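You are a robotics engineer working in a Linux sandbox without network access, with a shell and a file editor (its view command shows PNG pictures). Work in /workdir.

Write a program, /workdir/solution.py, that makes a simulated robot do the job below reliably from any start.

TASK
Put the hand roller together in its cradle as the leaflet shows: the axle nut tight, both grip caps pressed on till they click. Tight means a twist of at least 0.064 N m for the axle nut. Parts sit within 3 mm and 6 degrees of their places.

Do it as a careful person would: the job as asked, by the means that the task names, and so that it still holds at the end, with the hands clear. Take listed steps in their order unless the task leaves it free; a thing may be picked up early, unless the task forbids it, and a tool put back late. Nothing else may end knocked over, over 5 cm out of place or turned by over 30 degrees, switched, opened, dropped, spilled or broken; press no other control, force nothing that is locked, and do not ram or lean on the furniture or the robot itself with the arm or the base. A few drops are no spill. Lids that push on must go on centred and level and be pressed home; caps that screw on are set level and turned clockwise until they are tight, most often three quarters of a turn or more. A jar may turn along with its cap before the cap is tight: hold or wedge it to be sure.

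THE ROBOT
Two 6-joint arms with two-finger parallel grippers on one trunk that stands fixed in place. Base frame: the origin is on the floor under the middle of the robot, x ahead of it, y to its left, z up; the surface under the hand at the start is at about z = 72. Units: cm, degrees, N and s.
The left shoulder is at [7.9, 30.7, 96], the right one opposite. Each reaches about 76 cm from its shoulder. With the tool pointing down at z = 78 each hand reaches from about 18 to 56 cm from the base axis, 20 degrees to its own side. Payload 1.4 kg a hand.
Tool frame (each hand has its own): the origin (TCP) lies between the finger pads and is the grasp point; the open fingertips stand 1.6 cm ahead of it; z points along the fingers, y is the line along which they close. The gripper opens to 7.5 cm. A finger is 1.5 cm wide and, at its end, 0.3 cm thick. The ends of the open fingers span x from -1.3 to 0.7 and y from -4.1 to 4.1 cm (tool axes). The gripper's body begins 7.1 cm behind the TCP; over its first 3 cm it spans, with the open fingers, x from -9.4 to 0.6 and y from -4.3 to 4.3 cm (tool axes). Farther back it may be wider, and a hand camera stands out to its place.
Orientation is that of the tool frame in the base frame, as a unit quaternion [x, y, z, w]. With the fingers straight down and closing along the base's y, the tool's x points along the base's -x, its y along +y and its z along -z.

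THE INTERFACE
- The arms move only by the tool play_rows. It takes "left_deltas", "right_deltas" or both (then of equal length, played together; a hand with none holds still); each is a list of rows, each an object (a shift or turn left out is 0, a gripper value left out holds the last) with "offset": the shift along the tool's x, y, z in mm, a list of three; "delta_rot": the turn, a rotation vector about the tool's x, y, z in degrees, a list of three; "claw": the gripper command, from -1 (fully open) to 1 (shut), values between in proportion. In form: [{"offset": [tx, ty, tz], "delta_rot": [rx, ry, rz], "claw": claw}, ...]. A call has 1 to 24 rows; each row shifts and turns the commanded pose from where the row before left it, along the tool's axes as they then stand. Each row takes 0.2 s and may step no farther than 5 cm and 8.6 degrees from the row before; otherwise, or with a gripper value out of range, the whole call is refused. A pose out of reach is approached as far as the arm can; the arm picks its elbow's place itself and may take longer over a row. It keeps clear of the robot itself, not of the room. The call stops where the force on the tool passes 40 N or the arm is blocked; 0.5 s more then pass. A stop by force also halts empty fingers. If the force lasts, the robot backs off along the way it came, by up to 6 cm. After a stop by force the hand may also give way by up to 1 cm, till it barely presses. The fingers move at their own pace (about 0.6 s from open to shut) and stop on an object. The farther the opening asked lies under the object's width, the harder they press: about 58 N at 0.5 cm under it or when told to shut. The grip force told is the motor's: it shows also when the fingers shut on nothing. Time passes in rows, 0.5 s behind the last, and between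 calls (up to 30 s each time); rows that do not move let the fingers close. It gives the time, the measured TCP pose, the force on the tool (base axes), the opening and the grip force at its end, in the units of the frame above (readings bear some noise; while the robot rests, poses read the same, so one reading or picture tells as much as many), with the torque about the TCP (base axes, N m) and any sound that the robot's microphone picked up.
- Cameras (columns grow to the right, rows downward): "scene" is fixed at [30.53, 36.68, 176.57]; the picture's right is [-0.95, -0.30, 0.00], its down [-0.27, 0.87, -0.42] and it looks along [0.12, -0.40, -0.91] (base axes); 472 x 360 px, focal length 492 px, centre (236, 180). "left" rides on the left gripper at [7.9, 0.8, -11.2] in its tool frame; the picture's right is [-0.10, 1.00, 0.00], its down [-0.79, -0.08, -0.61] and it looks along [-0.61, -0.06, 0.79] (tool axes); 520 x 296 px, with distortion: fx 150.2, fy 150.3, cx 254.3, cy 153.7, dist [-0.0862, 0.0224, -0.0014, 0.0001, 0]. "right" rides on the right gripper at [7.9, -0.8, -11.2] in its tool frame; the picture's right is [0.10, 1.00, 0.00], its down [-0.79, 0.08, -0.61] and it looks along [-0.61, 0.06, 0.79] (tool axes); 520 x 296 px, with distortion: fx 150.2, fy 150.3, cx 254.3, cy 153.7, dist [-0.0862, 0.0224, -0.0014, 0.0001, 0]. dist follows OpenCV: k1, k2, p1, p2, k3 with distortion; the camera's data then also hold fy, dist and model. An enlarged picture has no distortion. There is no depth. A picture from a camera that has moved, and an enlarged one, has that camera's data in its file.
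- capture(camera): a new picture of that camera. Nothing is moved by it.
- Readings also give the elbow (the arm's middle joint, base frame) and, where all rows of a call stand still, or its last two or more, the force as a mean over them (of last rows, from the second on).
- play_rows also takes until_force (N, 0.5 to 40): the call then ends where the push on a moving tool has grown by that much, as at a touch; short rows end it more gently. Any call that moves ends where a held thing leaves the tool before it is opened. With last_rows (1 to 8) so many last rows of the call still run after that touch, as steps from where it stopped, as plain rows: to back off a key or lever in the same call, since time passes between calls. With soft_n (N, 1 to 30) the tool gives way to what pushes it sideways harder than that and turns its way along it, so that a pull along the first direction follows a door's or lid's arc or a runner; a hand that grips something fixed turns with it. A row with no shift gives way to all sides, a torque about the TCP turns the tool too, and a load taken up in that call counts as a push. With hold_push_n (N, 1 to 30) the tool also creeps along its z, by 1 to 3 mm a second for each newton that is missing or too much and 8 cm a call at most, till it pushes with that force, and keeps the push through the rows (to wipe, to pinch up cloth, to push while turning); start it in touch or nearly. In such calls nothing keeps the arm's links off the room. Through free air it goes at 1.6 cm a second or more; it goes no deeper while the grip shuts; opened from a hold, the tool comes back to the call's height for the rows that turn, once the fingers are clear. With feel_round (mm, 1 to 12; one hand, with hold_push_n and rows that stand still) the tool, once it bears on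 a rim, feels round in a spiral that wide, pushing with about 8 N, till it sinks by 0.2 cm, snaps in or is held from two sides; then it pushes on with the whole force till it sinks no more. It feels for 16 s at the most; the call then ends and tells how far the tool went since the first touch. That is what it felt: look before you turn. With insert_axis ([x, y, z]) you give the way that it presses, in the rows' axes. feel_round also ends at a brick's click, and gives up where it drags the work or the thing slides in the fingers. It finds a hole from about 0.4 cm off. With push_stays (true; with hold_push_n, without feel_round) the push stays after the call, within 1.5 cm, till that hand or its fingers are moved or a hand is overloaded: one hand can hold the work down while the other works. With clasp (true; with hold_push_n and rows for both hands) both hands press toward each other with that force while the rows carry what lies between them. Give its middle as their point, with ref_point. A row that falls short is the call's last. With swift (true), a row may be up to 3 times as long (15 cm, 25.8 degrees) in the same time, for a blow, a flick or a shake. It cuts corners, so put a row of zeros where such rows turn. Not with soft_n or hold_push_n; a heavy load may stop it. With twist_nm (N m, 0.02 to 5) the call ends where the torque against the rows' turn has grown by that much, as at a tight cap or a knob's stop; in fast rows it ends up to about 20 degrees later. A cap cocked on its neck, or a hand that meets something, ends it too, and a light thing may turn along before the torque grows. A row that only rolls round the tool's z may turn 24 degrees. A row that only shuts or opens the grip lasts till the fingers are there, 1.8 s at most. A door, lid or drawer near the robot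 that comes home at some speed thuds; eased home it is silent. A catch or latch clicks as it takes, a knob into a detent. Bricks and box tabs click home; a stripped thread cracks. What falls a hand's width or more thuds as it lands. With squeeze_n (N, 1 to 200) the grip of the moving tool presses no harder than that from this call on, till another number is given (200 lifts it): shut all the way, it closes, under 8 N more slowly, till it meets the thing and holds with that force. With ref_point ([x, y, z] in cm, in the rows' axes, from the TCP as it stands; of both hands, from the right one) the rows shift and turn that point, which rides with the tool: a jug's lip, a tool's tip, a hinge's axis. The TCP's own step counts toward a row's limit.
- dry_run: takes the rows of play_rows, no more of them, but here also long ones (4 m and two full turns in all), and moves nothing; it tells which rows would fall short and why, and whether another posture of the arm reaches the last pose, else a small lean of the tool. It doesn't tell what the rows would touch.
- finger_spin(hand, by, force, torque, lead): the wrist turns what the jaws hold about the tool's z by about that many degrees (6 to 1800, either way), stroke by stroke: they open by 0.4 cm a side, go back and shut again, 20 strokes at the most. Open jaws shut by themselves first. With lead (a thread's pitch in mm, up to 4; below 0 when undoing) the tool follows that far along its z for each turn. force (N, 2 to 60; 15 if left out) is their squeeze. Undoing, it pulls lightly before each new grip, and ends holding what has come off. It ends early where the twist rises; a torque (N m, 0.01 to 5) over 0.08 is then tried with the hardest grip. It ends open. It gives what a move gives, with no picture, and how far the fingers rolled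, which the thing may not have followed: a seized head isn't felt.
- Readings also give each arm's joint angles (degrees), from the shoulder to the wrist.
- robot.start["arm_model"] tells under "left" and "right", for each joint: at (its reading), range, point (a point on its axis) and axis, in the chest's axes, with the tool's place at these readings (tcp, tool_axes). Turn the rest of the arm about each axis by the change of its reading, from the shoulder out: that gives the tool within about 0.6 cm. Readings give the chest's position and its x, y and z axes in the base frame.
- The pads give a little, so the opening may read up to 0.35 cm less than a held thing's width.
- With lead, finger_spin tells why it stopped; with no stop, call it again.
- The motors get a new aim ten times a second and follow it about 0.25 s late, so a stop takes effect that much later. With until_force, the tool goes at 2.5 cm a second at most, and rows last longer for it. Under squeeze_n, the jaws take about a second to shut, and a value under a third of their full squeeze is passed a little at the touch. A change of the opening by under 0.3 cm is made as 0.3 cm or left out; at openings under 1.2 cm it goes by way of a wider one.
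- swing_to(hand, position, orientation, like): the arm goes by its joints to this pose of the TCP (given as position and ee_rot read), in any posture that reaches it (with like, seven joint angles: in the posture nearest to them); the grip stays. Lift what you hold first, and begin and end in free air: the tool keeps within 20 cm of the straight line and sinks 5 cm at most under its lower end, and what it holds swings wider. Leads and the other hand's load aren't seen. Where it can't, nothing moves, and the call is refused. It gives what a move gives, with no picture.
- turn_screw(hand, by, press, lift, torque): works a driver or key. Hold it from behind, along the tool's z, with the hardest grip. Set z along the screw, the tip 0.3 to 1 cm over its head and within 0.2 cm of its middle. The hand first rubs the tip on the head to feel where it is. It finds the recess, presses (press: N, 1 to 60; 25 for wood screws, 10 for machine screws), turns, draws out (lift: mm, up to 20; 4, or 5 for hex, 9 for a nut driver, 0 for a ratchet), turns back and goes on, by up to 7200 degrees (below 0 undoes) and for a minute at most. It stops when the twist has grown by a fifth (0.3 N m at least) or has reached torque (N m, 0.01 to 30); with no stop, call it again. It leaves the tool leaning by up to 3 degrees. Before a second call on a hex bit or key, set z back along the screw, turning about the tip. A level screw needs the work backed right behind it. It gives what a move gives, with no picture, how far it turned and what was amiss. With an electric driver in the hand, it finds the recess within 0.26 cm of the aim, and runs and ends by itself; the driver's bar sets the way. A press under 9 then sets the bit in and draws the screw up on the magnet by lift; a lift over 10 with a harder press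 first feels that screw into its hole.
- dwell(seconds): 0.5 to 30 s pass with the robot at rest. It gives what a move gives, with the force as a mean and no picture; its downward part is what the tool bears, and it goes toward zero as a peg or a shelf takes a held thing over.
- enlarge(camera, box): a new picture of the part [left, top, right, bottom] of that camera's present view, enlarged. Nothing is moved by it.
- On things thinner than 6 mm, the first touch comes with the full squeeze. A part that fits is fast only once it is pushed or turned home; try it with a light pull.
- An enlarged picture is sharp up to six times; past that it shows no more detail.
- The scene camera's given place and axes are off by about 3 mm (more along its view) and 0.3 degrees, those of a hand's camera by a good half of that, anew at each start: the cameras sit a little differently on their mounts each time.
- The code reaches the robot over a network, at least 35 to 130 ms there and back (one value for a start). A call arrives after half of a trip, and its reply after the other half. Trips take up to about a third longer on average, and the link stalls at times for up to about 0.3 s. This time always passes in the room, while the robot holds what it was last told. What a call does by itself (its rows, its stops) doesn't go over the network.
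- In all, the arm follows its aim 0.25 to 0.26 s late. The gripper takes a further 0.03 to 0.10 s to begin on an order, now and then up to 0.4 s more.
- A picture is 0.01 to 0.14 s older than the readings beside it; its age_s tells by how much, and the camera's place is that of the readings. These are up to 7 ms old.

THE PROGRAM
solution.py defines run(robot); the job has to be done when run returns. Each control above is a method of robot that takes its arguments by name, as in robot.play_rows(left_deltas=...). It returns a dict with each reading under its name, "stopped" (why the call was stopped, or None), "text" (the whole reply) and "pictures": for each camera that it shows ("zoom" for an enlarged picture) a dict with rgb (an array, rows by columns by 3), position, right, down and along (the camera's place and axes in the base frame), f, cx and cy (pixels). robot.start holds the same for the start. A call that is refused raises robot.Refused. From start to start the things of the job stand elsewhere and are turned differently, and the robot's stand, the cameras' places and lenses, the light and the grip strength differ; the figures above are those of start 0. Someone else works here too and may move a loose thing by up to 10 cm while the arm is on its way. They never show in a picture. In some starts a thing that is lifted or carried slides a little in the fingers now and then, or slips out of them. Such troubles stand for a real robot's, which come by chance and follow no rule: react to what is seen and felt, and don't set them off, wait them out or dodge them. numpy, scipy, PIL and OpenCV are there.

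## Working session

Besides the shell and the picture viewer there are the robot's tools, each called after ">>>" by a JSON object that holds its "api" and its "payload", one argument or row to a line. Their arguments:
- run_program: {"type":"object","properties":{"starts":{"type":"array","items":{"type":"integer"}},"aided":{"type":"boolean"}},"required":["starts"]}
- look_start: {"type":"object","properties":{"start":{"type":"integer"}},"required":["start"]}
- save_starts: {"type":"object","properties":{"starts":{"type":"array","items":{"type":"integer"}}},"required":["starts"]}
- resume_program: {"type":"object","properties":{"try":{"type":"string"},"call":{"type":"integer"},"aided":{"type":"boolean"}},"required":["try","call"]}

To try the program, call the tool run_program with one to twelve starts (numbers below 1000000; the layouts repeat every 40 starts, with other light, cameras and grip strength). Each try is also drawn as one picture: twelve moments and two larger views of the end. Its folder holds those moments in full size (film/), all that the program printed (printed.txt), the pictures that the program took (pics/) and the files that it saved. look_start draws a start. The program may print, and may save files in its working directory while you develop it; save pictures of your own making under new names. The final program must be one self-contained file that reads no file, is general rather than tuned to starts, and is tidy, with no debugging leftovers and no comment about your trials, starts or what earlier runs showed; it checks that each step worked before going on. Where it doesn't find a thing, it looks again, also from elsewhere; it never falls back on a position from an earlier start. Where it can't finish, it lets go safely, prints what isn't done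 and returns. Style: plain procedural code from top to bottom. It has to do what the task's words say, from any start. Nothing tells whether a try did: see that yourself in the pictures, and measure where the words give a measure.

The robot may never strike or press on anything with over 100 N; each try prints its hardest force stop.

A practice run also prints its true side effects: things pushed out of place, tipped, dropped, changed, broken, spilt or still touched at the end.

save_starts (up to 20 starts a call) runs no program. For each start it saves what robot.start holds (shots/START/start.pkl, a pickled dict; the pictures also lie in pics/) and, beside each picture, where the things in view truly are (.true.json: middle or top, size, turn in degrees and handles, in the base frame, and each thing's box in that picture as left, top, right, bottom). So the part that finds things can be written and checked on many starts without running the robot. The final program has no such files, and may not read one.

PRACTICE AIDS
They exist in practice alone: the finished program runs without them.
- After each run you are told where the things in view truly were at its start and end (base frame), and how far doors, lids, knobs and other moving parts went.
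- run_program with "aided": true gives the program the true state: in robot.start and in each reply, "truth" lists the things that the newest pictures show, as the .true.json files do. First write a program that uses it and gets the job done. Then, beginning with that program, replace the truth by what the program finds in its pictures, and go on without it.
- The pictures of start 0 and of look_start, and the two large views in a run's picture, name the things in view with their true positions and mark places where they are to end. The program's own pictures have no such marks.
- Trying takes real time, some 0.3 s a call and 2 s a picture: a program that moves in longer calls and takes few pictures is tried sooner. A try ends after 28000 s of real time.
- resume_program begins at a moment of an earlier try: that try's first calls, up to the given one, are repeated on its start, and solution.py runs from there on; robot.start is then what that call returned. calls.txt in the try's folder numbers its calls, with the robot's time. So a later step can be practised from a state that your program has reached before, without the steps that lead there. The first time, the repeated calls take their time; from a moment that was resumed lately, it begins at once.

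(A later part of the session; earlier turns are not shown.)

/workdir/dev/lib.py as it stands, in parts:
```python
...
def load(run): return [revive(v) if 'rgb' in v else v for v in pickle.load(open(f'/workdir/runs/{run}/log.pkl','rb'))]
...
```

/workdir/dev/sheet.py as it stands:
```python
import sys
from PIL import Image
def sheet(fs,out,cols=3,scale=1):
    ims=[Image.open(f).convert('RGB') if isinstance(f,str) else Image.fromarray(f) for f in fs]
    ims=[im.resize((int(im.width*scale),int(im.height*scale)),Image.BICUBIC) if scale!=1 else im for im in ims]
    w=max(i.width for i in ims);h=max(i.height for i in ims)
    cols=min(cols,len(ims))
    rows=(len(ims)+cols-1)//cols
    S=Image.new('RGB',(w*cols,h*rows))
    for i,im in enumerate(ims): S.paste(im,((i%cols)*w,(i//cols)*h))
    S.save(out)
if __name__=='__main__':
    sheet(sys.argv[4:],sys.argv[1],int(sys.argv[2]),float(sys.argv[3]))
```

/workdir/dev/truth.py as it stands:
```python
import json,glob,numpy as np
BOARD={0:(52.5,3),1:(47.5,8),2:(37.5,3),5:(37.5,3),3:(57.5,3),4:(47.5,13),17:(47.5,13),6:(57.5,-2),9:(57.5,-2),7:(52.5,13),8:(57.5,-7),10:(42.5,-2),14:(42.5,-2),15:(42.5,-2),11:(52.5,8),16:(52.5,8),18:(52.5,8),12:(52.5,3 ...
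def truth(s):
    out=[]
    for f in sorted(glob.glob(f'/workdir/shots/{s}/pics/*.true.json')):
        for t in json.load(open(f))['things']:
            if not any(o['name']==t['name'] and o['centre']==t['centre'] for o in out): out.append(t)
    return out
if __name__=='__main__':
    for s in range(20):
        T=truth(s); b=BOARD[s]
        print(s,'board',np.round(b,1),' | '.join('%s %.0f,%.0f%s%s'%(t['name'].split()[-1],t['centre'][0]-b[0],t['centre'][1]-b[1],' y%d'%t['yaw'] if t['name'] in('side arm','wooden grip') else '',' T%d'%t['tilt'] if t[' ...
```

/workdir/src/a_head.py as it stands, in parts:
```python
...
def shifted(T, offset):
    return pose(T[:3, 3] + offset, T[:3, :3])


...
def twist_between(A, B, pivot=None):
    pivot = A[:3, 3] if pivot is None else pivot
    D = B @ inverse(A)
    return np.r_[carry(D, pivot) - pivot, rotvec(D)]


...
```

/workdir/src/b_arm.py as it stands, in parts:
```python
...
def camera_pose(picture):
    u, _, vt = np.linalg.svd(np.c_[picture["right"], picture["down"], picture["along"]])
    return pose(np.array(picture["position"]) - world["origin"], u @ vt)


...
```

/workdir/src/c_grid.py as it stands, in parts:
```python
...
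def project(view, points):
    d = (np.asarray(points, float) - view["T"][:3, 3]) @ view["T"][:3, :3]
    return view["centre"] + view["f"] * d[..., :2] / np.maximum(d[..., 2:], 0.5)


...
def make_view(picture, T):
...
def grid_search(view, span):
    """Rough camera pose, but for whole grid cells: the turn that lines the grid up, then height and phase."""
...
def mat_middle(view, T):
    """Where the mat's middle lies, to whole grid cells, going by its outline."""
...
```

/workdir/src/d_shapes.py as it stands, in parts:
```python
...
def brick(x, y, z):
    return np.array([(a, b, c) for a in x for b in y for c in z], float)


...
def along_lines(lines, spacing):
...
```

View /workdir/pics/a.png

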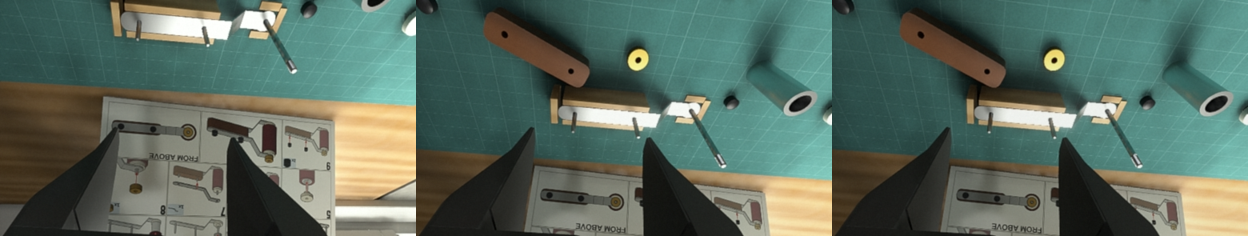

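```bash
cd /workdir/dev; cat > t3.py <<'EOF'
from lib import *
import json,glob
from PIL import Image
from truth import BOARD
ims=[]
for s in (4, 6, 8, 11, 13, 14, 17, 10, 2, 9):
  world['origin']=np.r_[BOARD[s],72.6]
  for f in sorted(glob.glob('../runs/018_start%d/pics/*zoom.json'%s))[:5]:
    j=json.load(open(f))
    if j['f']>200: continue
    j['rgb']=np.array(Image.open(f[:-4]+'png').convert('RGB'))
    T=camera_pose(j); v=make_view(j,T); v['tool']=shifted(T,[7.9,0,-11.2])
    G=grid_search(v,7.2); m=mat_middle(v,G)
    print(s,m,twist_between(T,G,v['tool'][:3,3])*[1,1,1,57,57,57])
    if s==8:
        im=v['rgb'].copy(); im[v['teal']]=im[v['teal']]//2+np.uint8([100,0,100]); 
        P=along_lines([brick((-16.5,16.5),(-39,39),[0])[[0,1,3,2,0]]],0.5)[0]+np.r_[m,0]
        for u in project(dict(v,T=G),P): cv2.circle(im,tuple(int(x) for x in u),1,(255,255,0),-1)
        ims+=[v['rgb'],im]
sheet(ims,'/workdir/pics/a.png',2)
EOF
python3 t3.py
```

```text
4 [0. 0.] [-0.03  0.32 -0.24  0.39  0.41 -2.39]
4 [0. 0.] [-0.52  0.48  0.16  0.13 -2.78 -5.17]
6 [0. 0.] [ 0.17  0.27  0.24  0.77  2.79 -1.19]
6 [0. 0.] [ 0.38 -0.52  0.72  1.19 -0.42  2.39]
8 [0. 0.] [ 0.52  0.73 -0.16 -1.93  5.06 -7.56]
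8 [0. 0.] [ 0.37 -0.57 -0.4  -0.1   1.99 -5.57]
11 [0. 0.] [ 0.32  0.27  0.    0.73  1.62 -4.38]
11 [0. 0.] [ 0.08 -0.38  0.08  1.22  2.38  1.19]
13 [0. 0.] [0.07 0.23 0.   1.24 2.36 2.39]
13 [0. 0.] [ 0.07  0.43 -0.16 -0.6  -7.15  3.18]
14 [0. 0.] [-0.33  0.02  0.   -0.8  -0.01 -0.8 ]
14 [0. 0.] [-0.33  0.27 -0.32  0.14 -5.17 -3.18]
17 [0. 0.] [-0.03 -0.27  0.08  3.58  0.39  0.4 ]
17 [0. 0.] [ 0.27  0.07 -0.16 -0.83 -1.57  2.79]
10 [0. 0.] [ 0.23 -0.48 -0.08  2.02  0.25  8.36]
10 [0. 0.] [-0.22 -0.27 -0.    0.8  -0.4  -0.4 ]
2 [0. 0.] [ 0.42  0.07 -0.48 -2.77  1.62  1.19]
2 [0. 0.] [-0.88 -0.07  0.16  0.01 -1.99 -0.4 ]
9 [0. 0.] [ 0.02  0.22  0.32  3.17  1.24 -1.59]
9 [0. 0.] [-0.08  0.27  0.    1.68 -6.34 -1.59]
```

View /workdir/pics/a.png

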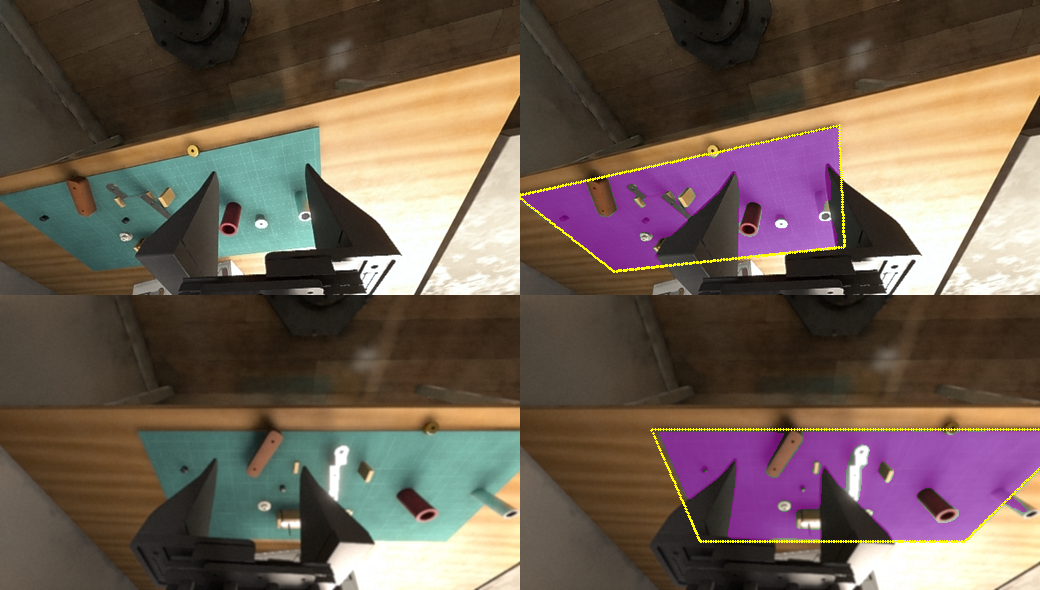

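```bash
cd /workdir; ls; wc -l src/*.py dev/*.py; cat src/a_head.py src/b_arm.py
```

```text
dev
pics
runs
shots
solution.py
src
start0
   90 src/a_head.py
  174 src/b_arm.py
  191 src/c_grid.py
  250 src/d_shapes.py
  153 src/e_move.py
  104 src/f_plan.py
  134 src/g_look.py
  156 src/h_hands.py
   44 dev/base.py
  133 dev/grid.py
   53 dev/kin.py
   16 dev/kin0.py
   76 dev/lib.py
   37 dev/main1.py
   17 dev/plot.py
   13 dev/sheet.py
   31 dev/sim.py
    7 dev/t1.py
   14 dev/t2.py
   20 dev/t3.py
   12 dev/t4.py
    6 dev/t5.py
   12 dev/t_bias.py
   20 dev/t_grid.py
   43 dev/t_model.py
   12 dev/truth.py
   10 dev/view.py
 1828 total
"""Puts the hand roller together in its cradle.

All places are in the mat's frame: origin in the middle of the mat's top, axes
along those of the robot's base, lengths in cm.  Poses are 4 x 4 matrices.
The hand cameras find their own pose from the grid printed on the mat, and
each such fix refines a model of how the arms differ from their readings.
"""
import cv2
import numpy as np
from scipy.ndimage import gaussian_filter1d
from scipy.spatial import ConvexHull

HANDS = ("left", "right")
UP = np.array([0.0, 0.0, 1.0])
MAT_HALF = np.array([16.5, 39.0])
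MAT_HEIGHT = 72.6
TABLE = -0.6

world = {}
arms = {}
things = {}


class Trouble(Exception):
    """A step that did not work."""


# ---------------------------------------------------------------- poses

def unit(v):
    v = np.asarray(v, float)
    return v / np.maximum(np.linalg.norm(v, axis=-1, keepdims=True), 1e-12)


def rot(vector):
    return cv2.Rodrigues(np.asarray(vector, float))[0]


def rotvec(R):
    return cv2.Rodrigues(np.array(R[:3, :3], float))[0].ravel()


def pose(p=(0, 0, 0), R=np.eye(3)):
    T = np.eye(4)
    T[:3, :3], T[:3, 3] = R, p
    return T


def inverse(T):
    return pose(-T[:3, :3].T @ T[:3, 3], T[:3, :3].T)


def carry(T, points):
    return np.asarray(points, float) @ T[:3, :3].T + T[:3, 3]


def shifted(T, offset):
    return pose(T[:3, 3] + offset, T[:3, :3])


def twisted(T, twist, pivot=None):
    """T turned about the pivot (its origin if none) by twist[3:], then shifted by twist[:3]."""
    pivot = T[:3, 3] if pivot is None else pivot
    R = rot(twist[3:])
    return pose(pivot + R @ (T[:3, 3] - pivot) + twist[:3], R @ T[:3, :3])


def twist_between(A, B, pivot=None):
    pivot = A[:3, 3] if pivot is None else pivot
    D = B @ inverse(A)
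    return np.r_[carry(D, pivot) - pivot, rotvec(D)]


def turn(axis, degrees):
    return rot(np.eye(3)["xyz".index(axis)] * np.radians(degrees))


def facing(azimuth, pitch=0.0, lean=0.0):
    """Tool axes: fingers down, swung towards the azimuth by pitch and sideways by lean."""
    return turn("z", azimuth) @ turn("x", lean) @ turn("y", 180 - pitch)


def angle_between(a, b):
    return np.degrees(np.arccos(np.clip(unit(a) @ unit(b), -1, 1)))


def heading(v):
    return np.degrees(np.arctan2(v[1], v[0]))


# ---------------------------------------------------------------- arm kinematics

UPPER_ARM, FOREARM, WRIST_LINK, SHOULDER_OUT = 26.4, 25.225, 7.4, 2.0
WRIST_IN_TOOL = np.array([-4.4, 0.0, -16.633])
ELBOW_STRAIGHT = np.radians(13.77)
JOINT_LOW = np.radians([-140, -86, 14, -87, -86, -117])
JOINT_HIGH = np.radians([140, 116, 173, 87, 86, 117])


def arm_base(hand):
    return np.array([6.0, 30.0 if hand == "left" else -30.0, 96.0]) - world["origin"]


def joints_for(hand, T):
    """Joint angles for tool poses of any leading shape, and the reach left to spare."""
    R, z = T[..., :3, :3], T[..., :3, 2]
    wrist = T[..., :3, 3] + R @ WRIST_IN_TOOL - arm_base(hand)
    yaw = np.arctan2(wrist[..., 1], wrist[..., 0])
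    out = np.stack([np.cos(yaw), np.sin(yaw), 0 * yaw], -1)
    side = np.arcsin(np.clip(np.sum(z * np.cross(UP, out), -1), -1, 1))
    dip = np.arctan2(np.sum(z * out, -1), z[..., 2]) % (2 * np.pi)
    u = np.sum(wrist * out, -1) - SHOULDER_OUT - WRIST_LINK * np.sin(dip)
    v = wrist[..., 2] - WRIST_LINK * np.cos(dip)
    span = np.hypot(u, v)
    bend = np.arccos(np.clip((span ** 2 - UPPER_ARM ** 2 - FOREARM ** 2) / (2 * UPPER_ARM * FOREARM), -1, 1))
    shoulder = np.arctan2(u, v) - np.arctan2(FOREARM * np.sin(bend), UPPER_ARM + FOREARM * np.cos(bend))
    elbow = bend + ELBOW_STRAIGHT
    x0 = out * np.cos(dip)[..., None] - UP * np.sin(dip)[..., None]
    roll = np.arctan2(np.sum(R[..., 0] * np.cross(z, x0), -1), np.sum(R[..., 0] * x0, -1))
    return np.stack([yaw, shoulder, elbow, dip - shoulder - elbow, side, roll], -1), UPPER_ARM + FOREARM - span


def chain(hand, q):
    """Tool pose for joint angles, with a point on each joint's axis and that axis."""
    out = np.array([np.cos(q[0]), np.sin(q[0]), 0.0])
    across = np.cross(UP, out)
    dip = q[1] + q[2] + q[3]
    points = [arm_base(hand), arm_base(hand) + SHOULDER_OUT * out]
    for length, angle in ((UPPER_ARM, q[1]), (FOREARM, q[1] + q[2] - ELBOW_STRAIGHT), (WRIST_LINK, dip)):
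        points.append(points[-1] + length * (np.sin(angle) * out + np.cos(angle) * UP))
    x0 = out * np.cos(dip) - UP * np.sin(dip)
    z = np.cos(q[4]) * (np.sin(dip) * out + np.cos(dip) * UP) + np.sin(q[4]) * across
    x = np.cos(q[5]) * x0 + np.sin(q[5]) * np.cross(z, x0)
    R = np.c_[x, np.cross(z, x), z]
    axes = np.array([UP, across, across, across, -x0, z])
    return pose(points[-1] - R @ WRIST_IN_TOOL, R), np.array(points + points[-1:]), axes


def room_left(hand, T):
    """How far inside the arm's limits poses lie, roughly in cm; below zero is out of reach."""
    q, spare = joints_for(hand, T)
    return np.minimum(spare, 15 * np.minimum(q - JOINT_LOW, JOINT_HIGH - q).min(-1))


# ---------------------------------------------------------------- how the arm differs from its readings
# The model's terms: joint offsets, sag of four joints, play of the first joint,
# a shift of the base, and a rest that fades as the arm moves on.

MODEL_MEAN = np.r_[np.zeros(6), np.radians([0.35, 0.1, 0.8, 2.8]), np.radians(-0.12), np.zeros(9)]
MODEL_SPREAD = np.r_[np.radians([1, 1.5, 1.5, 1.5, 1.5, 4]), np.radians([0.4, 0.5, 0.7, 0.7]), np.radians(0.04),
                     0.5, 0.5, 0.15, 0.06, 0.08, 0.06, np.radians([0.2, 0.15, 0.12])]
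REST = slice(14, 20)


def model_terms(hand, read):
    T, points, axes = chain(hand, joints_for(hand, read)[0])
    J = np.r_[np.cross(axes, T[:3, 3] - points).T, axes.T]
    weight_at = points[4] + 8 * T[:3, 2]
    load = np.sum(axes * np.cross(weight_at - points, -UP), 1) / 30
    return np.c_[J, J[:, 1:5] * load[1:5], J[:, 0] * arms[hand]["play"], np.eye(6, 3), np.eye(6)]


def true_of(hand, read):
    return twisted(read, model_terms(hand, read) @ arms[hand]["model"])


def read_of(hand, true):
    read = true
    for _ in range(4):
        read = twisted(read, twist_between(true_of(hand, read), true, read[:3, 3]))
    return read


def tool(hand):
    """Where the tool truly is."""
    return true_of(hand, arms[hand]["read"])


def update_model(hand, A, residual, noise):
    arm = arms[hand]
    gain = arm["cov"] @ A.T @ np.linalg.inv(A @ arm["cov"] @ A.T + noise)
    arm["model"] = arm["model"] + gain @ residual
    cov = arm["cov"] - gain @ A @ arm["cov"]
    arm["cov"] = (cov + cov.T) / 2


def fade_rest(hand, moved):
    arm = arms[hand]
    keep = np.ones(len(MODEL_MEAN))
    keep[REST] = np.exp(-moved / 12)
    arm["model"] = arm["model"] * keep
    arm["cov"] = arm["cov"] * np.outer(keep, keep) + np.diag((1 - keep ** 2) * MODEL_SPREAD ** 2)


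# ---------------------------------------------------------------- moving

def read_pose(reply, hand):
    x, y, z, w = unit(reply[hand + "_ee_rot"])
    R = rot(unit([x, y, z]) * 2 * np.arctan2(np.linalg.norm([x, y, z]), w))
    return pose(np.array(reply[hand + "_position"]) - world["origin"], R)


def take_in(reply):
    dbg_reply(reply)
    for hand in HANDS:
        if hand + "_position" in reply:
            arm, read = arms[hand], read_pose(reply, hand)
            step = twist_between(arm["read"], read)
            swing = joints_for(hand, read)[0][0] - joints_for(hand, arm["read"])[0][0]
            arm["play"] = np.clip(arm["play"] + swing / np.radians(0.12), -1, 1)
            fade_rest(hand, np.linalg.norm(step[:3]) + 15 * np.linalg.norm(step[3:]))
            arm.update(read=read, width=reply[hand + "_grip_width"], force=np.array(reply[hand + "_contact_force"]))
    return reply


def camera_pose(picture):
    u, _, vt = np.linalg.svd(np.c_[picture["right"], picture["down"], picture["along"]])
    return pose(np.array(picture["position"]) - world["origin"], u @ vt)


def wake(robot):
    world.update(robot=robot, origin=np.array([0.0, 0.0, MAT_HEIGHT]), dice=np.random.default_rng(0))
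    for hand in HANDS:
        read, picture = read_pose(robot.start, hand), robot.start["pictures"][hand]
        arms[hand] = dict(read=read, play=0.0, model=MODEL_MEAN.copy(), cov=np.diag(MODEL_SPREAD ** 2),
                          mount=inverse(read) @ camera_pose(picture), size=np.array(picture["rgb"].shape[1::-1]),
                          lens=(picture["f"], np.array([picture["cx"], picture["cy"]])), held=None, parked=True)
    take_in(robot.start)


def play(hand, path, claw=None, **options):
    """Runs through poses as the arm reads them, one row each, starting from its present reading."""
    last = arms[hand]["read"]
    for first in range(0, len(path), 24):
        rows = []
        for T in path[first:first + 24]:
            step, last = inverse(last) @ T, T
            rows.append({"offset": (10 * step[:3, 3]).tolist(), "delta_rot": np.degrees(rotvec(step)).tolist()})
        if claw is not None:
            rows[0]["claw"] = float(claw)
        reply = take_in(world["robot"].play_rows(**{hand + "_deltas": rows}, **options))
        if reply["stopped"]:
            break
    return reply


def line(A, B, step=2.0, degrees=6.0):
    twist = twist_between(A, B)
    n = int(np.ceil(max(np.linalg.norm(twist[:3]) / step, np.degrees(np.linalg.norm(twist[3:])) / degrees, 1)))
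    return [twisted(A, twist * k / n) for k in range(1, n + 1)]


def sweep(hand, A, B):
    """The way from A to B by the joints, in steps that one row may take."""
    qa, qb = joints_for(hand, A)[0], joints_for(hand, B)[0]
    fine = [chain(hand, qa + (qb - qa) * s)[0] for s in np.linspace(0, 1, 9)]
    pace = max(max(np.linalg.norm(t[:3]) / 2.5, np.degrees(np.linalg.norm(t[3:])) / 7)
               for t in map(twist_between, fine, fine[1:]))
    n = int(np.ceil(max(8 * pace, 1)))
    return [chain(hand, qa + (qb - qa) * k / n)[0] for k in range(1, n + 1)]


def within_limits(hand, q):
    return chain(hand, np.clip(q, JOINT_LOW + 0.05, JOINT_HIGH - 0.03))[0]
```

```bash
cd /workdir; cat src/c_grid.py src/d_shapes.py
```

```text
# ---------------------------------------------------------------- pictures

def project(view, points):
    d = (np.asarray(points, float) - view["T"][:3, 3]) @ view["T"][:3, :3]
    return view["centre"] + view["f"] * d[..., :2] / np.maximum(d[..., 2:], 0.5)


def depth_of(view, points):
    return (np.asarray(points, float) - view["T"][:3, 3]) @ view["T"][:3, 2]


def rays(view, pixels):
    flat = (np.asarray(pixels, float) - view["centre"]) / view["f"]
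    return np.concatenate([flat, np.ones(flat.shape[:-1] + (1,))], -1) @ view["T"][:3, :3].T


def on_plane(view, pixels, z):
    d, eye = rays(view, pixels), view["T"][:3, 3]
    return eye + d * (z - eye[2]) / np.minimum(d[..., 2:], -1e-3)


def in_picture(view, points, margin=4):
    uv = project(view, points)
    size = np.array(view["rgb"].shape[1::-1])
    return (depth_of(view, points) > 2) & np.all((uv > margin) & (uv < size - 1 - margin), -1)


def pixel_motion(view, points):
    """How the pixels of points move as the points do: n x 2 x 3."""
    d = (points - view["T"][:3, 3]) @ view["T"][:3, :3]
    J = np.zeros((len(points), 2, 3))
    J[:, 0, 0] = J[:, 1, 1] = 1
    J[:, :, 2] = -d[:, :2] / d[:, 2:]
    return (J * (view["f"] / d[:, 2])[:, None, None]) @ view["T"][:3, :3].T


def sample(image, pixels):
    shape = pixels.shape[:-1]
    where = np.clip(pixels, -9999, 9999).reshape(-1, shape[-1], 2).astype(np.float32)
    return cv2.remap(image, where, None, cv2.INTER_LINEAR).reshape(shape + image.shape[2:])


def make_view(picture, T):
    image = picture["rgb"].astype(np.float32)
    red, green, blue = cv2.split(cv2.GaussianBlur(image, (0, 0), 1.2) + 4)
    teal = ((green - red) / (green + red) > 0.07) & (blue > red)
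    inner = cv2.erode(teal.astype(np.uint8), np.ones((7, 7), np.uint8), borderValue=0).astype(np.float32)
    light = np.log(image @ np.float32([0.45, 0.3, 0.25]) + 10)
    blur = max(1.0, picture["f"] / 400)
    ridge = cv2.GaussianBlur(light, (0, 0), 0.9 * blur) - cv2.GaussianBlur(light, (0, 0), 2.4 * blur)
    return dict(rgb=picture["rgb"], T=T, f=picture["f"], centre=np.array([picture["cx"], picture["cy"]]) - 0.5,
                teal=teal, inner=inner, ridge=np.clip(ridge, -0.05, 0.05) * inner)


def snap(hand, zoom, aim=None):
    """An enlarged picture round a point (else round the fingertips), posed by the arm's model."""
    arm = arms[hand]
    T = tool(hand) @ arm["mount"]
    aim = carry(tool(hand), [0.5, 0, 3.0]) if aim is None else aim
    half = arm["size"] / (2 * zoom)
    middle = np.clip(project(dict(T=T, f=arm["lens"][0], centre=arm["lens"][1]), aim), half, arm["size"] - half)
    box = [int(round(b)) for b in (*(middle - half), *(middle + half))]
    picture = take_in(world["robot"].enlarge(camera=hand, box=box))["pictures"]["zoom"]
    return dict(make_view(picture, tool(hand) @ arm["mount"]), hand=hand, tool=tool(hand), width=arm["width"])


# ---------------------------------------------------------------- the camera's pose from the mat's grid

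GRID_X = 15.5 - 2 * np.arange(16) + np.array([-4, 1, 1, 0, 0, 0, 0, -4, 0, 0, 0, -4, 0, 0, 0, 0]) / 100
GRID_Y = 38.0 - 2 * np.arange(39) + np.array([-4, 0, 1, 4, 5, -3, -1, 1, 4, -1, 1, 2, 4, -3, -1, 1, -1, -1, 0, 2, 4, -2,
                                              -3, 1, -2, -1, 1, 3, -4, -2, 0, 2, -3, -1, 1, 3, -4, -1, 1]) / 100
GRID_MIDDLES = np.array([(x, y - 1, 0) for x in GRID_X for y in GRID_Y[:-1]]
                        + [(x - 1, y, 0) for x in GRID_X[:-1] for y in GRID_Y])
GRID_WAYS = np.array([(0, 1.0, 0)] * (16 * 38) + [(1.0, 0, 0)] * (15 * 39))


def grid_search(view, span):
    """Rough camera pose, but for whole grid cells: the turn that lines the grid up, then height and phase."""
    rows, columns = np.nonzero(view["inner"])
    if len(rows) < 1500:
        return None
    weight, d = view["ridge"][rows, columns], rays(view, np.c_[columns, rows])
    keep = np.nonzero((weight > np.percentile(weight, 80)) & (unit(d)[:, 2] < -0.3))[0]
    if len(keep) < 300:
        return None
    keep = keep[::max(1, len(keep) // 6000)]
    weight, d = weight[keep], d[keep]
    steps, yaws = (np.radians(np.arange(-limit, limit + 0.01, 0.4)) for limit in (span, 2 * span))
    sharpness = np.zeros((2, len(yaws), len(steps)))
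    for i, yaw in enumerate(yaws):
        turned = d @ rot(UP * yaw).T
        for axis in (0, 1):
            for j, tilt in enumerate(steps):
                bins = np.arctan2(turned[:, axis], -turned @ rot(np.eye(3)[axis] * tilt)[2]) * view["f"] / 1.5
                counts = np.bincount((bins - bins.min()).astype(int), weight)
                sharpness[axis, i, j] = np.sum((counts - gaussian_filter1d(counts, 3)) ** 2)
    i = np.argmax(sharpness.max(2).sum(0))
    R = rot([*steps[sharpness[:, i].argmax(1)], 0]) @ rot(UP * yaws[i])
    T, d = twisted(view["T"], np.r_[0, 0, 0, rotvec(R)], view["tool"][:3, 3]), d @ R.T
    options = []
    for rise in np.arange(-2, 2.01, 0.08):
        hits = T[:2, 3] - d[:, :2] * (T[2, 3] + rise) / d[:, 2:] - [1.5, 0]
        folds = [gaussian_filter1d(np.bincount((h % 2 * 20).astype(int) % 40, weight, 40), 1, mode="wrap") for h in hits.T]
        options.append((sum(f.max() for f in folds), [1 - ((f.argmax() + 0.5) / 20 + 1) % 2 for f in folds] + [rise]))
    return shifted(T, max(options)[1])


def grid_marks(view, reach):
    """Where the grid's lines lie near where they are expected."""
    shown = in_picture(view, GRID_MIDDLES)
    points, ways = GRID_MIDDLES[shown], GRID_WAYS[shown]
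    if len(points) < 8:
        return None
    J = pixel_motion(view, points)
    along = np.einsum("nij,nj->ni", J, ways)
    normals = unit(along[:, ::-1] * [-1, 1])
    spacing = 2 * np.abs(np.einsum("ni,nij,nj->n", normals, J, np.cross(ways, UP)))
    offsets = np.arange(-np.ceil(reach) - 1, np.ceil(reach) + 1.01, 0.5)
    track = project(view, points[:, None] + np.linspace(-0.85, 0.85, 25)[:, None] * ways[:, None])
    band = (track[:, None] + offsets[:, None, None] * normals[:, None, None]).reshape(len(points), -1, 2)
    profile, cover = (sample(view[k], band).reshape(len(points), len(offsets), -1).mean(2) for k in ("ridge", "inner"))
    profile[np.abs(offsets) > np.maximum(0.4 * spacing, 1.6)[:, None]] = -1
    n, k = np.arange(len(points)), np.clip(profile.argmax(1), 1, len(offsets) - 2)
    a, b, c = profile[n, k - 1], profile[n, k], profile[n, k + 1]
    good = (b >= np.maximum(a, c)) & (np.minimum(a, c) > -1) & (b > 0.002) & (cover[n, k] > 0.6) & (spacing > 6)
    found = project(view, points) + normals * (offsets[k] + 0.25 * (a - c) / np.minimum(a - 2 * b + c, -1e-9))[:, None]
    weight = np.clip(b / 0.012, 0, 1) ** 2 * np.clip(np.linalg.norm(along, axis=1) / 15, 0, 1)
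    expected = np.sum((cover[:, len(offsets) // 2] > 0.6) & (spacing > 6))
    return points[good], normals[good], found[good], weight[good], expected


def grid_fit(view, T, spread):
    """Camera pose that lays the grid on its picture and the covariance of that, or None."""
    pivot, start, scale = view["tool"][:3, 3], T, max(1.0, view["f"] / 300)
    prior = np.linalg.inv(spread)
    for reach in (7, 4, 2, 1.5):
        marks = grid_marks(dict(view, T=T), reach * scale)
        if marks is None or len(marks[0]) < 12:
            return None
        points, normals, found, weight, expected = marks
        for k in range(4):
            posed = dict(view, T=T)
            miss = np.sum((found - project(posed, points)) * normals, 1) / scale
            g = np.einsum("ni,nij->nj", normals, pixel_motion(posed, points)) / scale
            A = -np.c_[g, np.cross(points - pivot, g)]
            w = weight / 0.35 ** 2 / (1 + (miss / max(reach / (2 + k), 0.4)) ** 2) ** 2
            H = A.T @ (A * w[:, None])
            T = twisted(T, np.linalg.solve(H + prior, A.T @ (w * miss) - prior @ twist_between(start, T, pivot)), pivot)
    hits = np.sum(np.abs(miss) < 0.6)
    if hits < max(12, 0.5 * expected):
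        return None
    return T, np.linalg.inv(H + prior / 100)


def learn_from(view, fit):
    hand, pivot = view["hand"], view["tool"][:3, 3]
    noise = fit[1] + np.diag([0.005] * 3 + [0.0002] * 3) ** 2
    update_model(hand, model_terms(hand, arms[hand]["read"]), twist_between(view["T"], fit[0], pivot), noise)
    view.update(tool=tool(hand), T=tool(hand) @ arms[hand]["mount"], fixed=True)


def look(hand, zoom=1.8, aim=None):
    """A picture whose camera pose is fixed by the grid where that can be seen."""
    view = dict(snap(hand, zoom, aim), fixed=False)
    A = model_terms(hand, arms[hand]["read"])
    spread = 4 * A @ arms[hand]["cov"] @ A.T + np.diag([0.1] * 3 + [0.004] * 3) ** 2
    fit = grid_fit(view, view["T"], spread)
    if fit is None:
        rough = grid_search(view, 3)
        fit = None if rough is None else grid_fit(view, rough, spread)
    if fit is not None and np.abs(twist_between(view["T"], fit[0], view["tool"][:3, 3])[:3]).max() < 0.9:
        dbg_look(view, fit)
        learn_from(view, fit)
    dbg_unfixed(view)
    return view


def mat_middle(view, T):
    """Where the mat's middle lies, to whole grid cells, going by its outline."""
    height, width = view["teal"].shape
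    pixels = np.mgrid[2:width:4, 2:height:4].reshape(2, -1).T
    pixels = pixels[unit(rays(dict(view, T=T), pixels))[:, 2] < -0.25]
    points = on_plane(dict(view, T=T), pixels, 0)[:, :2]
    vote = np.where(view["teal"][pixels[:, 1], pixels[:, 0]], 1.0, -0.4)
    seen = points[vote > 0]
    guess = 2 * np.round(np.median(seen, 0) / 2)
    inside = [np.abs(points[:, k] - guess[k] - np.arange(-40, 41, 2)[:, None]) < MAT_HALF[k] for k in (0, 1)]
    score = (inside[0] * vote) @ inside[1].T
    return guess + 2 * np.array(np.unravel_index(score.argmax(), score.shape)) - 40


# ---------------------------------------------------------------- shapes
# A shape has convex solids (their planes), edges (points and tangents), round
# posts (x, y, radius, bottom, top) and a skin of points for keeping clear of it.

def planes_of(points):
    return np.unique(np.round(ConvexHull(np.array(points, float)).equations, 5), axis=0)


def ring(radius, z, x=0.0, y=0.0, first=0, last=360, n=24):
    angles = np.radians(np.linspace(first, last, n + 1))
    return np.c_[x + radius * np.cos(angles), y + radius * np.sin(angles), np.full(n + 1, z)]


def brick(x, y, z):
    return np.array([(a, b, c) for a in x for b in y for c in z], float)


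def drum(radius, bottom, top, x=0.0, y=0.0):
    return np.r_[ring(radius, bottom, x, y), ring(radius, top, x, y)]


def along_lines(lines, spacing):
    points, tangents = [], []
    for corners in lines:
        corners = np.array(corners, float)
        run = np.r_[0, np.cumsum(np.linalg.norm(np.diff(corners, axis=0), axis=1))]
        n = int(np.ceil(run[-1] / spacing)) + 4
        at = [np.stack([np.interp((np.arange(n) + 0.5) * run[-1] / n + d, run, c) for c in corners.T], 1) for d in (-0.03, 0, 0.03)]
        points.append(at[1])
        tangents.append(unit(at[2] - at[0]))
    return np.concatenate(points), np.concatenate(tangents)


def skin_of(corners, spacing=0.45):
    hull, points = ConvexHull(corners), []
    for a, b, c in corners[hull.simplices]:
        n = int(np.ceil(2 * max(np.linalg.norm(b - a), np.linalg.norm(c - a), np.linalg.norm(c - b)) / spacing))
        i, j = np.triu_indices(n + 1)
        points.append(a + np.outer(i / n, b - a) + np.outer(1 - j / n, c - a))
    points = np.concatenate(points)
    return points[np.unique(np.round(points / spacing), axis=0, return_index=True)[1]]


def make_shape(solids, lines, posts=(), spacing=0.16):
    solids = [np.array(s, float) for s in solids] + [drum(r, z0, z1, x, y) for x, y, r, z0, z1 in posts]
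    corners = np.concatenate(solids)
    return dict(solids=[planes_of(s) for s in solids], edges=along_lines(lines, spacing), posts=posts, corners=corners,
                skin=np.concatenate([skin_of(s) for s in solids]), middle=(corners.min(0) + corners.max(0)) / 2, round=False)


def turned_shape(sections, rims, solids=(), spacing=0.16):
    return dict(make_shape(solids, [ring(r, z, n=72) for r, z in rims], [(0, 0, *s) for s in sections], spacing), round=True)


def grip_shape():
    def outline(z):
        arcs = [ring(0.7, z, x, y, a, a + 90, 6) for x, y, a in ((4.5, 0.6, 0), (-4.5, 0.6, 90), (-4.5, -0.6, 180), (4.5, -0.6, 270))]
        return np.concatenate(arcs + [arcs[0][:1]])
    holes = [ring(0.3, z, x) for x in (-3.4, 3.4) for z in (0, 2.2)]
    return make_shape([np.r_[outline(0), outline(2.2)]], [outline(0), outline(2.2)] + holes, spacing=0.25)


def strip_shape(head, handle, holes=(), posts=(), tips=()):
    """A cranked steel strip along x with its head at x = 0; head and handle are the heights of its underside."""
    lines, solids = [ring(r, z, x) for x, r, z in tips], []
    for dz in (0, PLATE):
        side = np.array([(0.63, 0.9, head + dz), (2.9, 0.9, head + dz), (5.0, 0.9, handle + dz), (15.6, 0.9, handle + dz)])
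        lines += [side, side * [1, -1, 1], ring(1.1, head + dz, 0, 0, 55, 305), ring(0.9, handle + dz, 15.6, 0, -90, 90)]
        lines += [[p, p * [1, -1, 1]] for p in side[1:3]]
        lines += [ring(r, (handle if x else head) + dz, x) for x, r in holes]
    solids += [drum(1.1, head, head + PLATE), brick((0, 2.9), (-0.9, 0.9), (head, head + PLATE)),
               np.r_[brick([2.9], (-0.9, 0.9), (head, head + PLATE)), brick([5.0], (-0.9, 0.9), (handle, handle + PLATE))],
               np.r_[brick([5.0], (-0.9, 0.9), (handle, handle + PLATE)), drum(0.9, handle, handle + PLATE, 15.6)]]
    return make_shape(solids, lines, posts, spacing=0.25)


def fixtures_shape():
    """The cradle and the three rests that stand on the mat."""
    blocks = [((3.85, 7.15), (-10.25, -0.4), (0, 3.45)), ((4.0, 7.0), (-11.3, -10.55), (0, 3.7)),
              ((3.55, 7.45), (4.7, 7.95), (0, 0.27)), ((-10.3, -7.7), (5.3, 6.1), (0, 4.0)),
              ((-10.3, -7.7), (0.0, 0.8), (0, 0.8)), ((-10.3, -7.7), (-8.4, -7.6), (0, 0.8))]
    return make_shape([brick(*b) for b in blocks], [brick(x, y, z[1:])[[0, 1, 3, 2, 0]] for x, y, z in blocks])


PLATE, CRANK, PIN_AT = 0.3, 3.1, (7.8, 14.6)
AXLE_TOP, PIN_TOP = 10.2, 6.8
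SHAPES = dict(
    bush=turned_shape([(1.5, 0, 0.7), (0.8, 0.7, 1.35)], [(1.5, 0), (1.5, 0.7), (0.8, 0.7), (0.7, 1.5), (0.345, 0), (0.345, 1.5)],
                      [drum(0.7, 1.35, 1.5)]),
    core=turned_shape([(1.25, 0, 7)], [(r, z) for r in (1.25, 0.85) for z in (0, 7)]),
    sleeve=turned_shape([(1.9, 0, 7)], [(r, z) for r in (1.87, 1.38) for z in (0, 7)], spacing=0.2),
    nut=turned_shape([(1.1, 0, 1)], [(r, z) for r in (1.08, 0.31) for z in (0, 1)], spacing=0.12),
    cap=turned_shape([(0.7, 0, 1.0)], [(0.7, 0), (0.7, 1.0), (0.25, 0)], [drum(0.4, 1.0, 1.2)], spacing=0.1),
    grip=grip_shape(),
    arm=strip_shape(CRANK, 0, holes=[(0, 0.35)] + [(x, 0.3) for x in PIN_AT]),
    frame=strip_shape(0, CRANK, tips=[(0, 0.2, AXLE_TOP)] + [(x, 0.13, PIN_TOP) for x in PIN_AT],
                      posts=[(0, 0, 0.3, *z) for z in ((PLATE, 8.8), (8.8, AXLE_TOP - 0.15))]
                      + [(x, 0, 0.25, *z) for x in PIN_AT for z in ((3.4, 5.9), (5.9, PIN_TOP - 0.3))]),
    fixtures=fixtures_shape())

FINGER = [np.r_[brick((-0.65, 0.55), (0, 0.17), [1.6]), brick([0.55], (0, 0.72), [-1.2]), brick([-3.85], (0, 0.5), [-1.2])],
          np.r_[brick([0.55], (0, 0.72), [-1.2]), brick([-3.85], (0, 0.5), [-1.2]), brick([-9.4], (0, 1.2), [-4.4]),
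                brick((-9.4, 0.55), (0, 2.35), (-5.3, -7.1))]]
PALM = [brick((-9.4, 0.6), (-5, 5), (-10, -6.3)), brick((-7.6, -1.2), (-3.2, 3.2), (-21, -10)),
        brick((-1.2, 7), (-1.4, 1.4), (-13.5, -11.3)), brick((6, 10.5), (-2.8, 2.8), (-14.5, -9.6))]
FINGER_PLANES, PALM_PLANES = [planes_of(s) for s in FINGER], [planes_of(s) for s in PALM]
PALM_POINTS = np.concatenate(PALM + [skin_of(s, 3.5) for s in PALM])


def hand_points(width):
    finger = np.concatenate(FINGER) + [0, width / 2, 0]
    return np.concatenate([finger, finger * [1, -1, 1], PALM_POINTS])


def hand_solids(width):
    finger = [p - np.outer(p[:, 1], [0, 0, 0, width / 2]) for p in FINGER_PLANES]
    return finger + [p * [1, -1, 1, 1] for p in finger] + PALM_PLANES


def distance_to(solids, points):
    """Roughly how far points lie outside the solids."""
    return np.min([(points @ p[:, :3].T + p[:, 3]).max(-1) for p in solids], 0)


def hidden_by(solids, T, points, eye, grow):
    """Which points the solids, standing at T and grown a little, hide from the eye."""
    points, eye = carry(inverse(T), points), carry(inverse(T), eye)
    hidden = np.zeros(len(points), bool)
    for planes in solids:
        a = points @ planes[:, :3].T + planes[:, 3] - grow
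        slope = planes[:, :3] @ eye + planes[:, 3] - grow - a
        t = -a / np.where(np.abs(slope) < 1e-9, 1e-9, slope)
        hidden |= np.maximum(np.where(slope < 0, t, -9).max(1), 0) < np.minimum(np.where(slope >= 0, t, 9).min(1), 1)
    return hidden


def unhidden(view, points, others):
    eye = view["T"][:3, 3]
    seen = in_picture(view, points) & ~hidden_by(hand_solids(view["width"])[:5], view["tool"], points, eye, 0.07)
    for kind, T in others:
        if seen.any():
            seen[seen] = ~hidden_by(SHAPES[kind]["solids"], T, points[seen], eye, 0.03)
    return seen


def own_edges(shape, eye):
    """The edges and outlines of a shape that face an eye given in its own frame."""
    points, tangents = [shape["edges"][0]], [shape["edges"][1]]
    for x, y, radius, bottom, top in shape["posts"]:
        towards = eye[:2] - [x, y]
        half = np.arccos(min(radius / max(np.linalg.norm(towards), 1e-6), 1))
        z = np.linspace(bottom + 0.08, top - 0.08, int(min((top - bottom) / 0.12, 24)) + 2)
        for angle in np.arctan2(towards[1], towards[0]) + np.array([-half, half]):
            points.append(np.c_[0 * z + x + radius * np.cos(angle), 0 * z + y + radius * np.sin(angle), z])
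            tangents.append(np.tile(UP, (len(z), 1)))
    points, tangents = np.concatenate(points), np.concatenate(tangents)
    facing_eye = ~hidden_by(shape["solids"], np.eye(4), points, eye, -0.02)
    return points[facing_eye], tangents[facing_eye]


# ---------------------------------------------------------------- fitting shapes to pictures

def light_of(view):
    """The picture in units of light, in which a blurred edge stays in its place."""
    if "light" not in view:
        view["light"] = cv2.GaussianBlur((view["rgb"].astype(np.float32) / 255) ** 2.2, (0, 0), 0.7)
    return view["light"]


def shown_edges(view, shape, T, others):
    """Edge points in the shape's frame that the view shows, with their normals in the picture."""
    points, tangents = own_edges(shape, carry(inverse(T), view["T"][:3, 3]))
    seen = unhidden(view, carry(T, points), others) if "width" in view else in_picture(view, carry(T, points))
    points, tangents = points[seen], tangents[seen]
    along = np.einsum("nij,nj->ni", pixel_motion(view, carry(T, points)), tangents @ T[:3, :3].T)
    return points, unit(along[:, ::-1] * [-1, 1])


def edge_profiles(view, pixels, normals, reach):
    """The step in light and the contrast across each point, every half pixel."""
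    offsets = np.arange(-np.ceil(reach) - 1.5, np.ceil(reach) + 1.6, 0.5)
    across = pixels[:, None] + offsets[:, None] * normals[:, None]
    sideways = normals[:, None, ::-1] * [-1, 1]
    light = sum(sample(light_of(view), across + s * sideways) for s in (-1.5, 0, 1.5)) / 3
    return offsets[2:-2], *[np.linalg.norm(c[:, 4:] - c[:, :-4], axis=2) for c in (light, np.log(light ** 0.45 + 0.1))]


def edge_marks(view, shape, T, others, reach):
    points, normals = shown_edges(view, shape, T, others)
    if len(points) < 5:
        return None
    pixels = project(view, carry(T, points))
    offsets, step, contrast = edge_profiles(view, pixels, normals, reach)
    a, b, c, contrast = step[:, :-2], step[:, 1:-1], step[:, 2:], contrast[:, 1:-1]
    liking = np.where((b >= a) & (b > c), np.sqrt(np.minimum(contrast, 0.6)) * np.exp(-(offsets[1:-1] / reach) ** 2), 0)
    n, k = np.arange(len(points)), liking.argmax(1)
    a, b, c = a[n, k], b[n, k], c[n, k]
    shift = offsets[1:-1][k] + 0.25 * (a - c) / np.minimum(a - 2 * b + c, -1e-9)
    weight = np.clip((contrast[n, k] - 0.06) / 0.2, 0, 1) * (liking[n, k] > 0)
    return points, normals, pixels + normals * np.clip(shift, -50, 50)[:, None], weight


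def fit_shape(views, shape, T, spread, others=(), reach=0.2, expected=None):
    """Pose that lays a shape's edges on the pictures, the share of edges found, and the covariance.

    spread is the covariance of a twist about the shape's middle, round the expected pose."""
    expected = T if expected is None else expected
    prior, share, H = np.linalg.inv(spread), 0.0, np.zeros((6, 6))
    for stage in (1.0, 0.55, 0.3, 0.0):
        sets = []
        for view in views:
            pixels_per_cm = view["f"] / max(depth_of(view, carry(T, shape["middle"])), 5)
            window = max(stage * reach * pixels_per_cm, 1.8)
            marks = edge_marks(view, shape, T, others, window)
            sets += [] if marks is None else [(view, window, *marks)]
        if not sets:
            break
        for k in range(3):
            pivot, H, b, hits = carry(T, shape["middle"]), np.zeros((6, 6)), np.zeros(6), []
            for view, window, points, normals, found, weight in sets:
                placed = carry(T, points)
                miss = np.sum((found - project(view, placed)) * normals, 1)
                g = np.einsum("ni,nij->nj", normals, pixel_motion(view, placed))
                A = np.c_[g, np.cross(placed - pivot, g)]
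                w = weight / (1 + (miss / max(window / (1.5 + k), 1.0)) ** 2) ** 2 / 0.5 ** 2 * min(1, 30 / len(points))
                H, b = H + A.T @ (A * w[:, None]), b + A.T @ (w * miss)
                hits.append((weight > 0.15) & (np.abs(miss) < 1.2))
            T = twisted(T, np.linalg.solve(H + prior, b - prior @ twist_between(expected, T, pivot)), pivot)
            share = np.concatenate(hits).mean()
    return T, share, np.linalg.inv(H + prior)


def spread_of(shift, degrees, axes=np.eye(3)):
    """Covariance of a twist with these deviations along and about the given axes."""
    R = np.kron(np.eye(2), axes)
    return R @ np.diag(np.r_[np.ones(3) * shift, np.ones(3) * np.radians(degrees)] ** 2) @ R.T


def calibrate_mount(hand):
    """Finds where the camera truly sits on the hand from the outline of the half-open fingers."""
    view = snap(hand, 3.2, carry(tool(hand), [0, 0, 0.5]))
    y = view.pop("width") / 2 + 0.04
    lines = [[(-2.55, y, -0.24), (-0.6, y, 1.46), (0.45, y, 1.46)], [(0.6, y, 1.46), (0.6, y + 0.17, 1.46)],
             [(0.6, y + 0.17, 1.41), (0.6, y + 0.66, -1.04)]]
    tips = dict(solids=[], posts=(), middle=np.zeros(3),
                edges=along_lines([np.array(line) * [1, side, 1] for line in lines for side in (1, -1)], 0.12))
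    T, share, _ = fit_shape([view], tips, view["tool"], spread_of(0.15, 0.001), reach=0.3)
    if share > 0.6:
        arms[hand]["mount"] = inverse(T) @ view["T"]
    return share > 0.6
```

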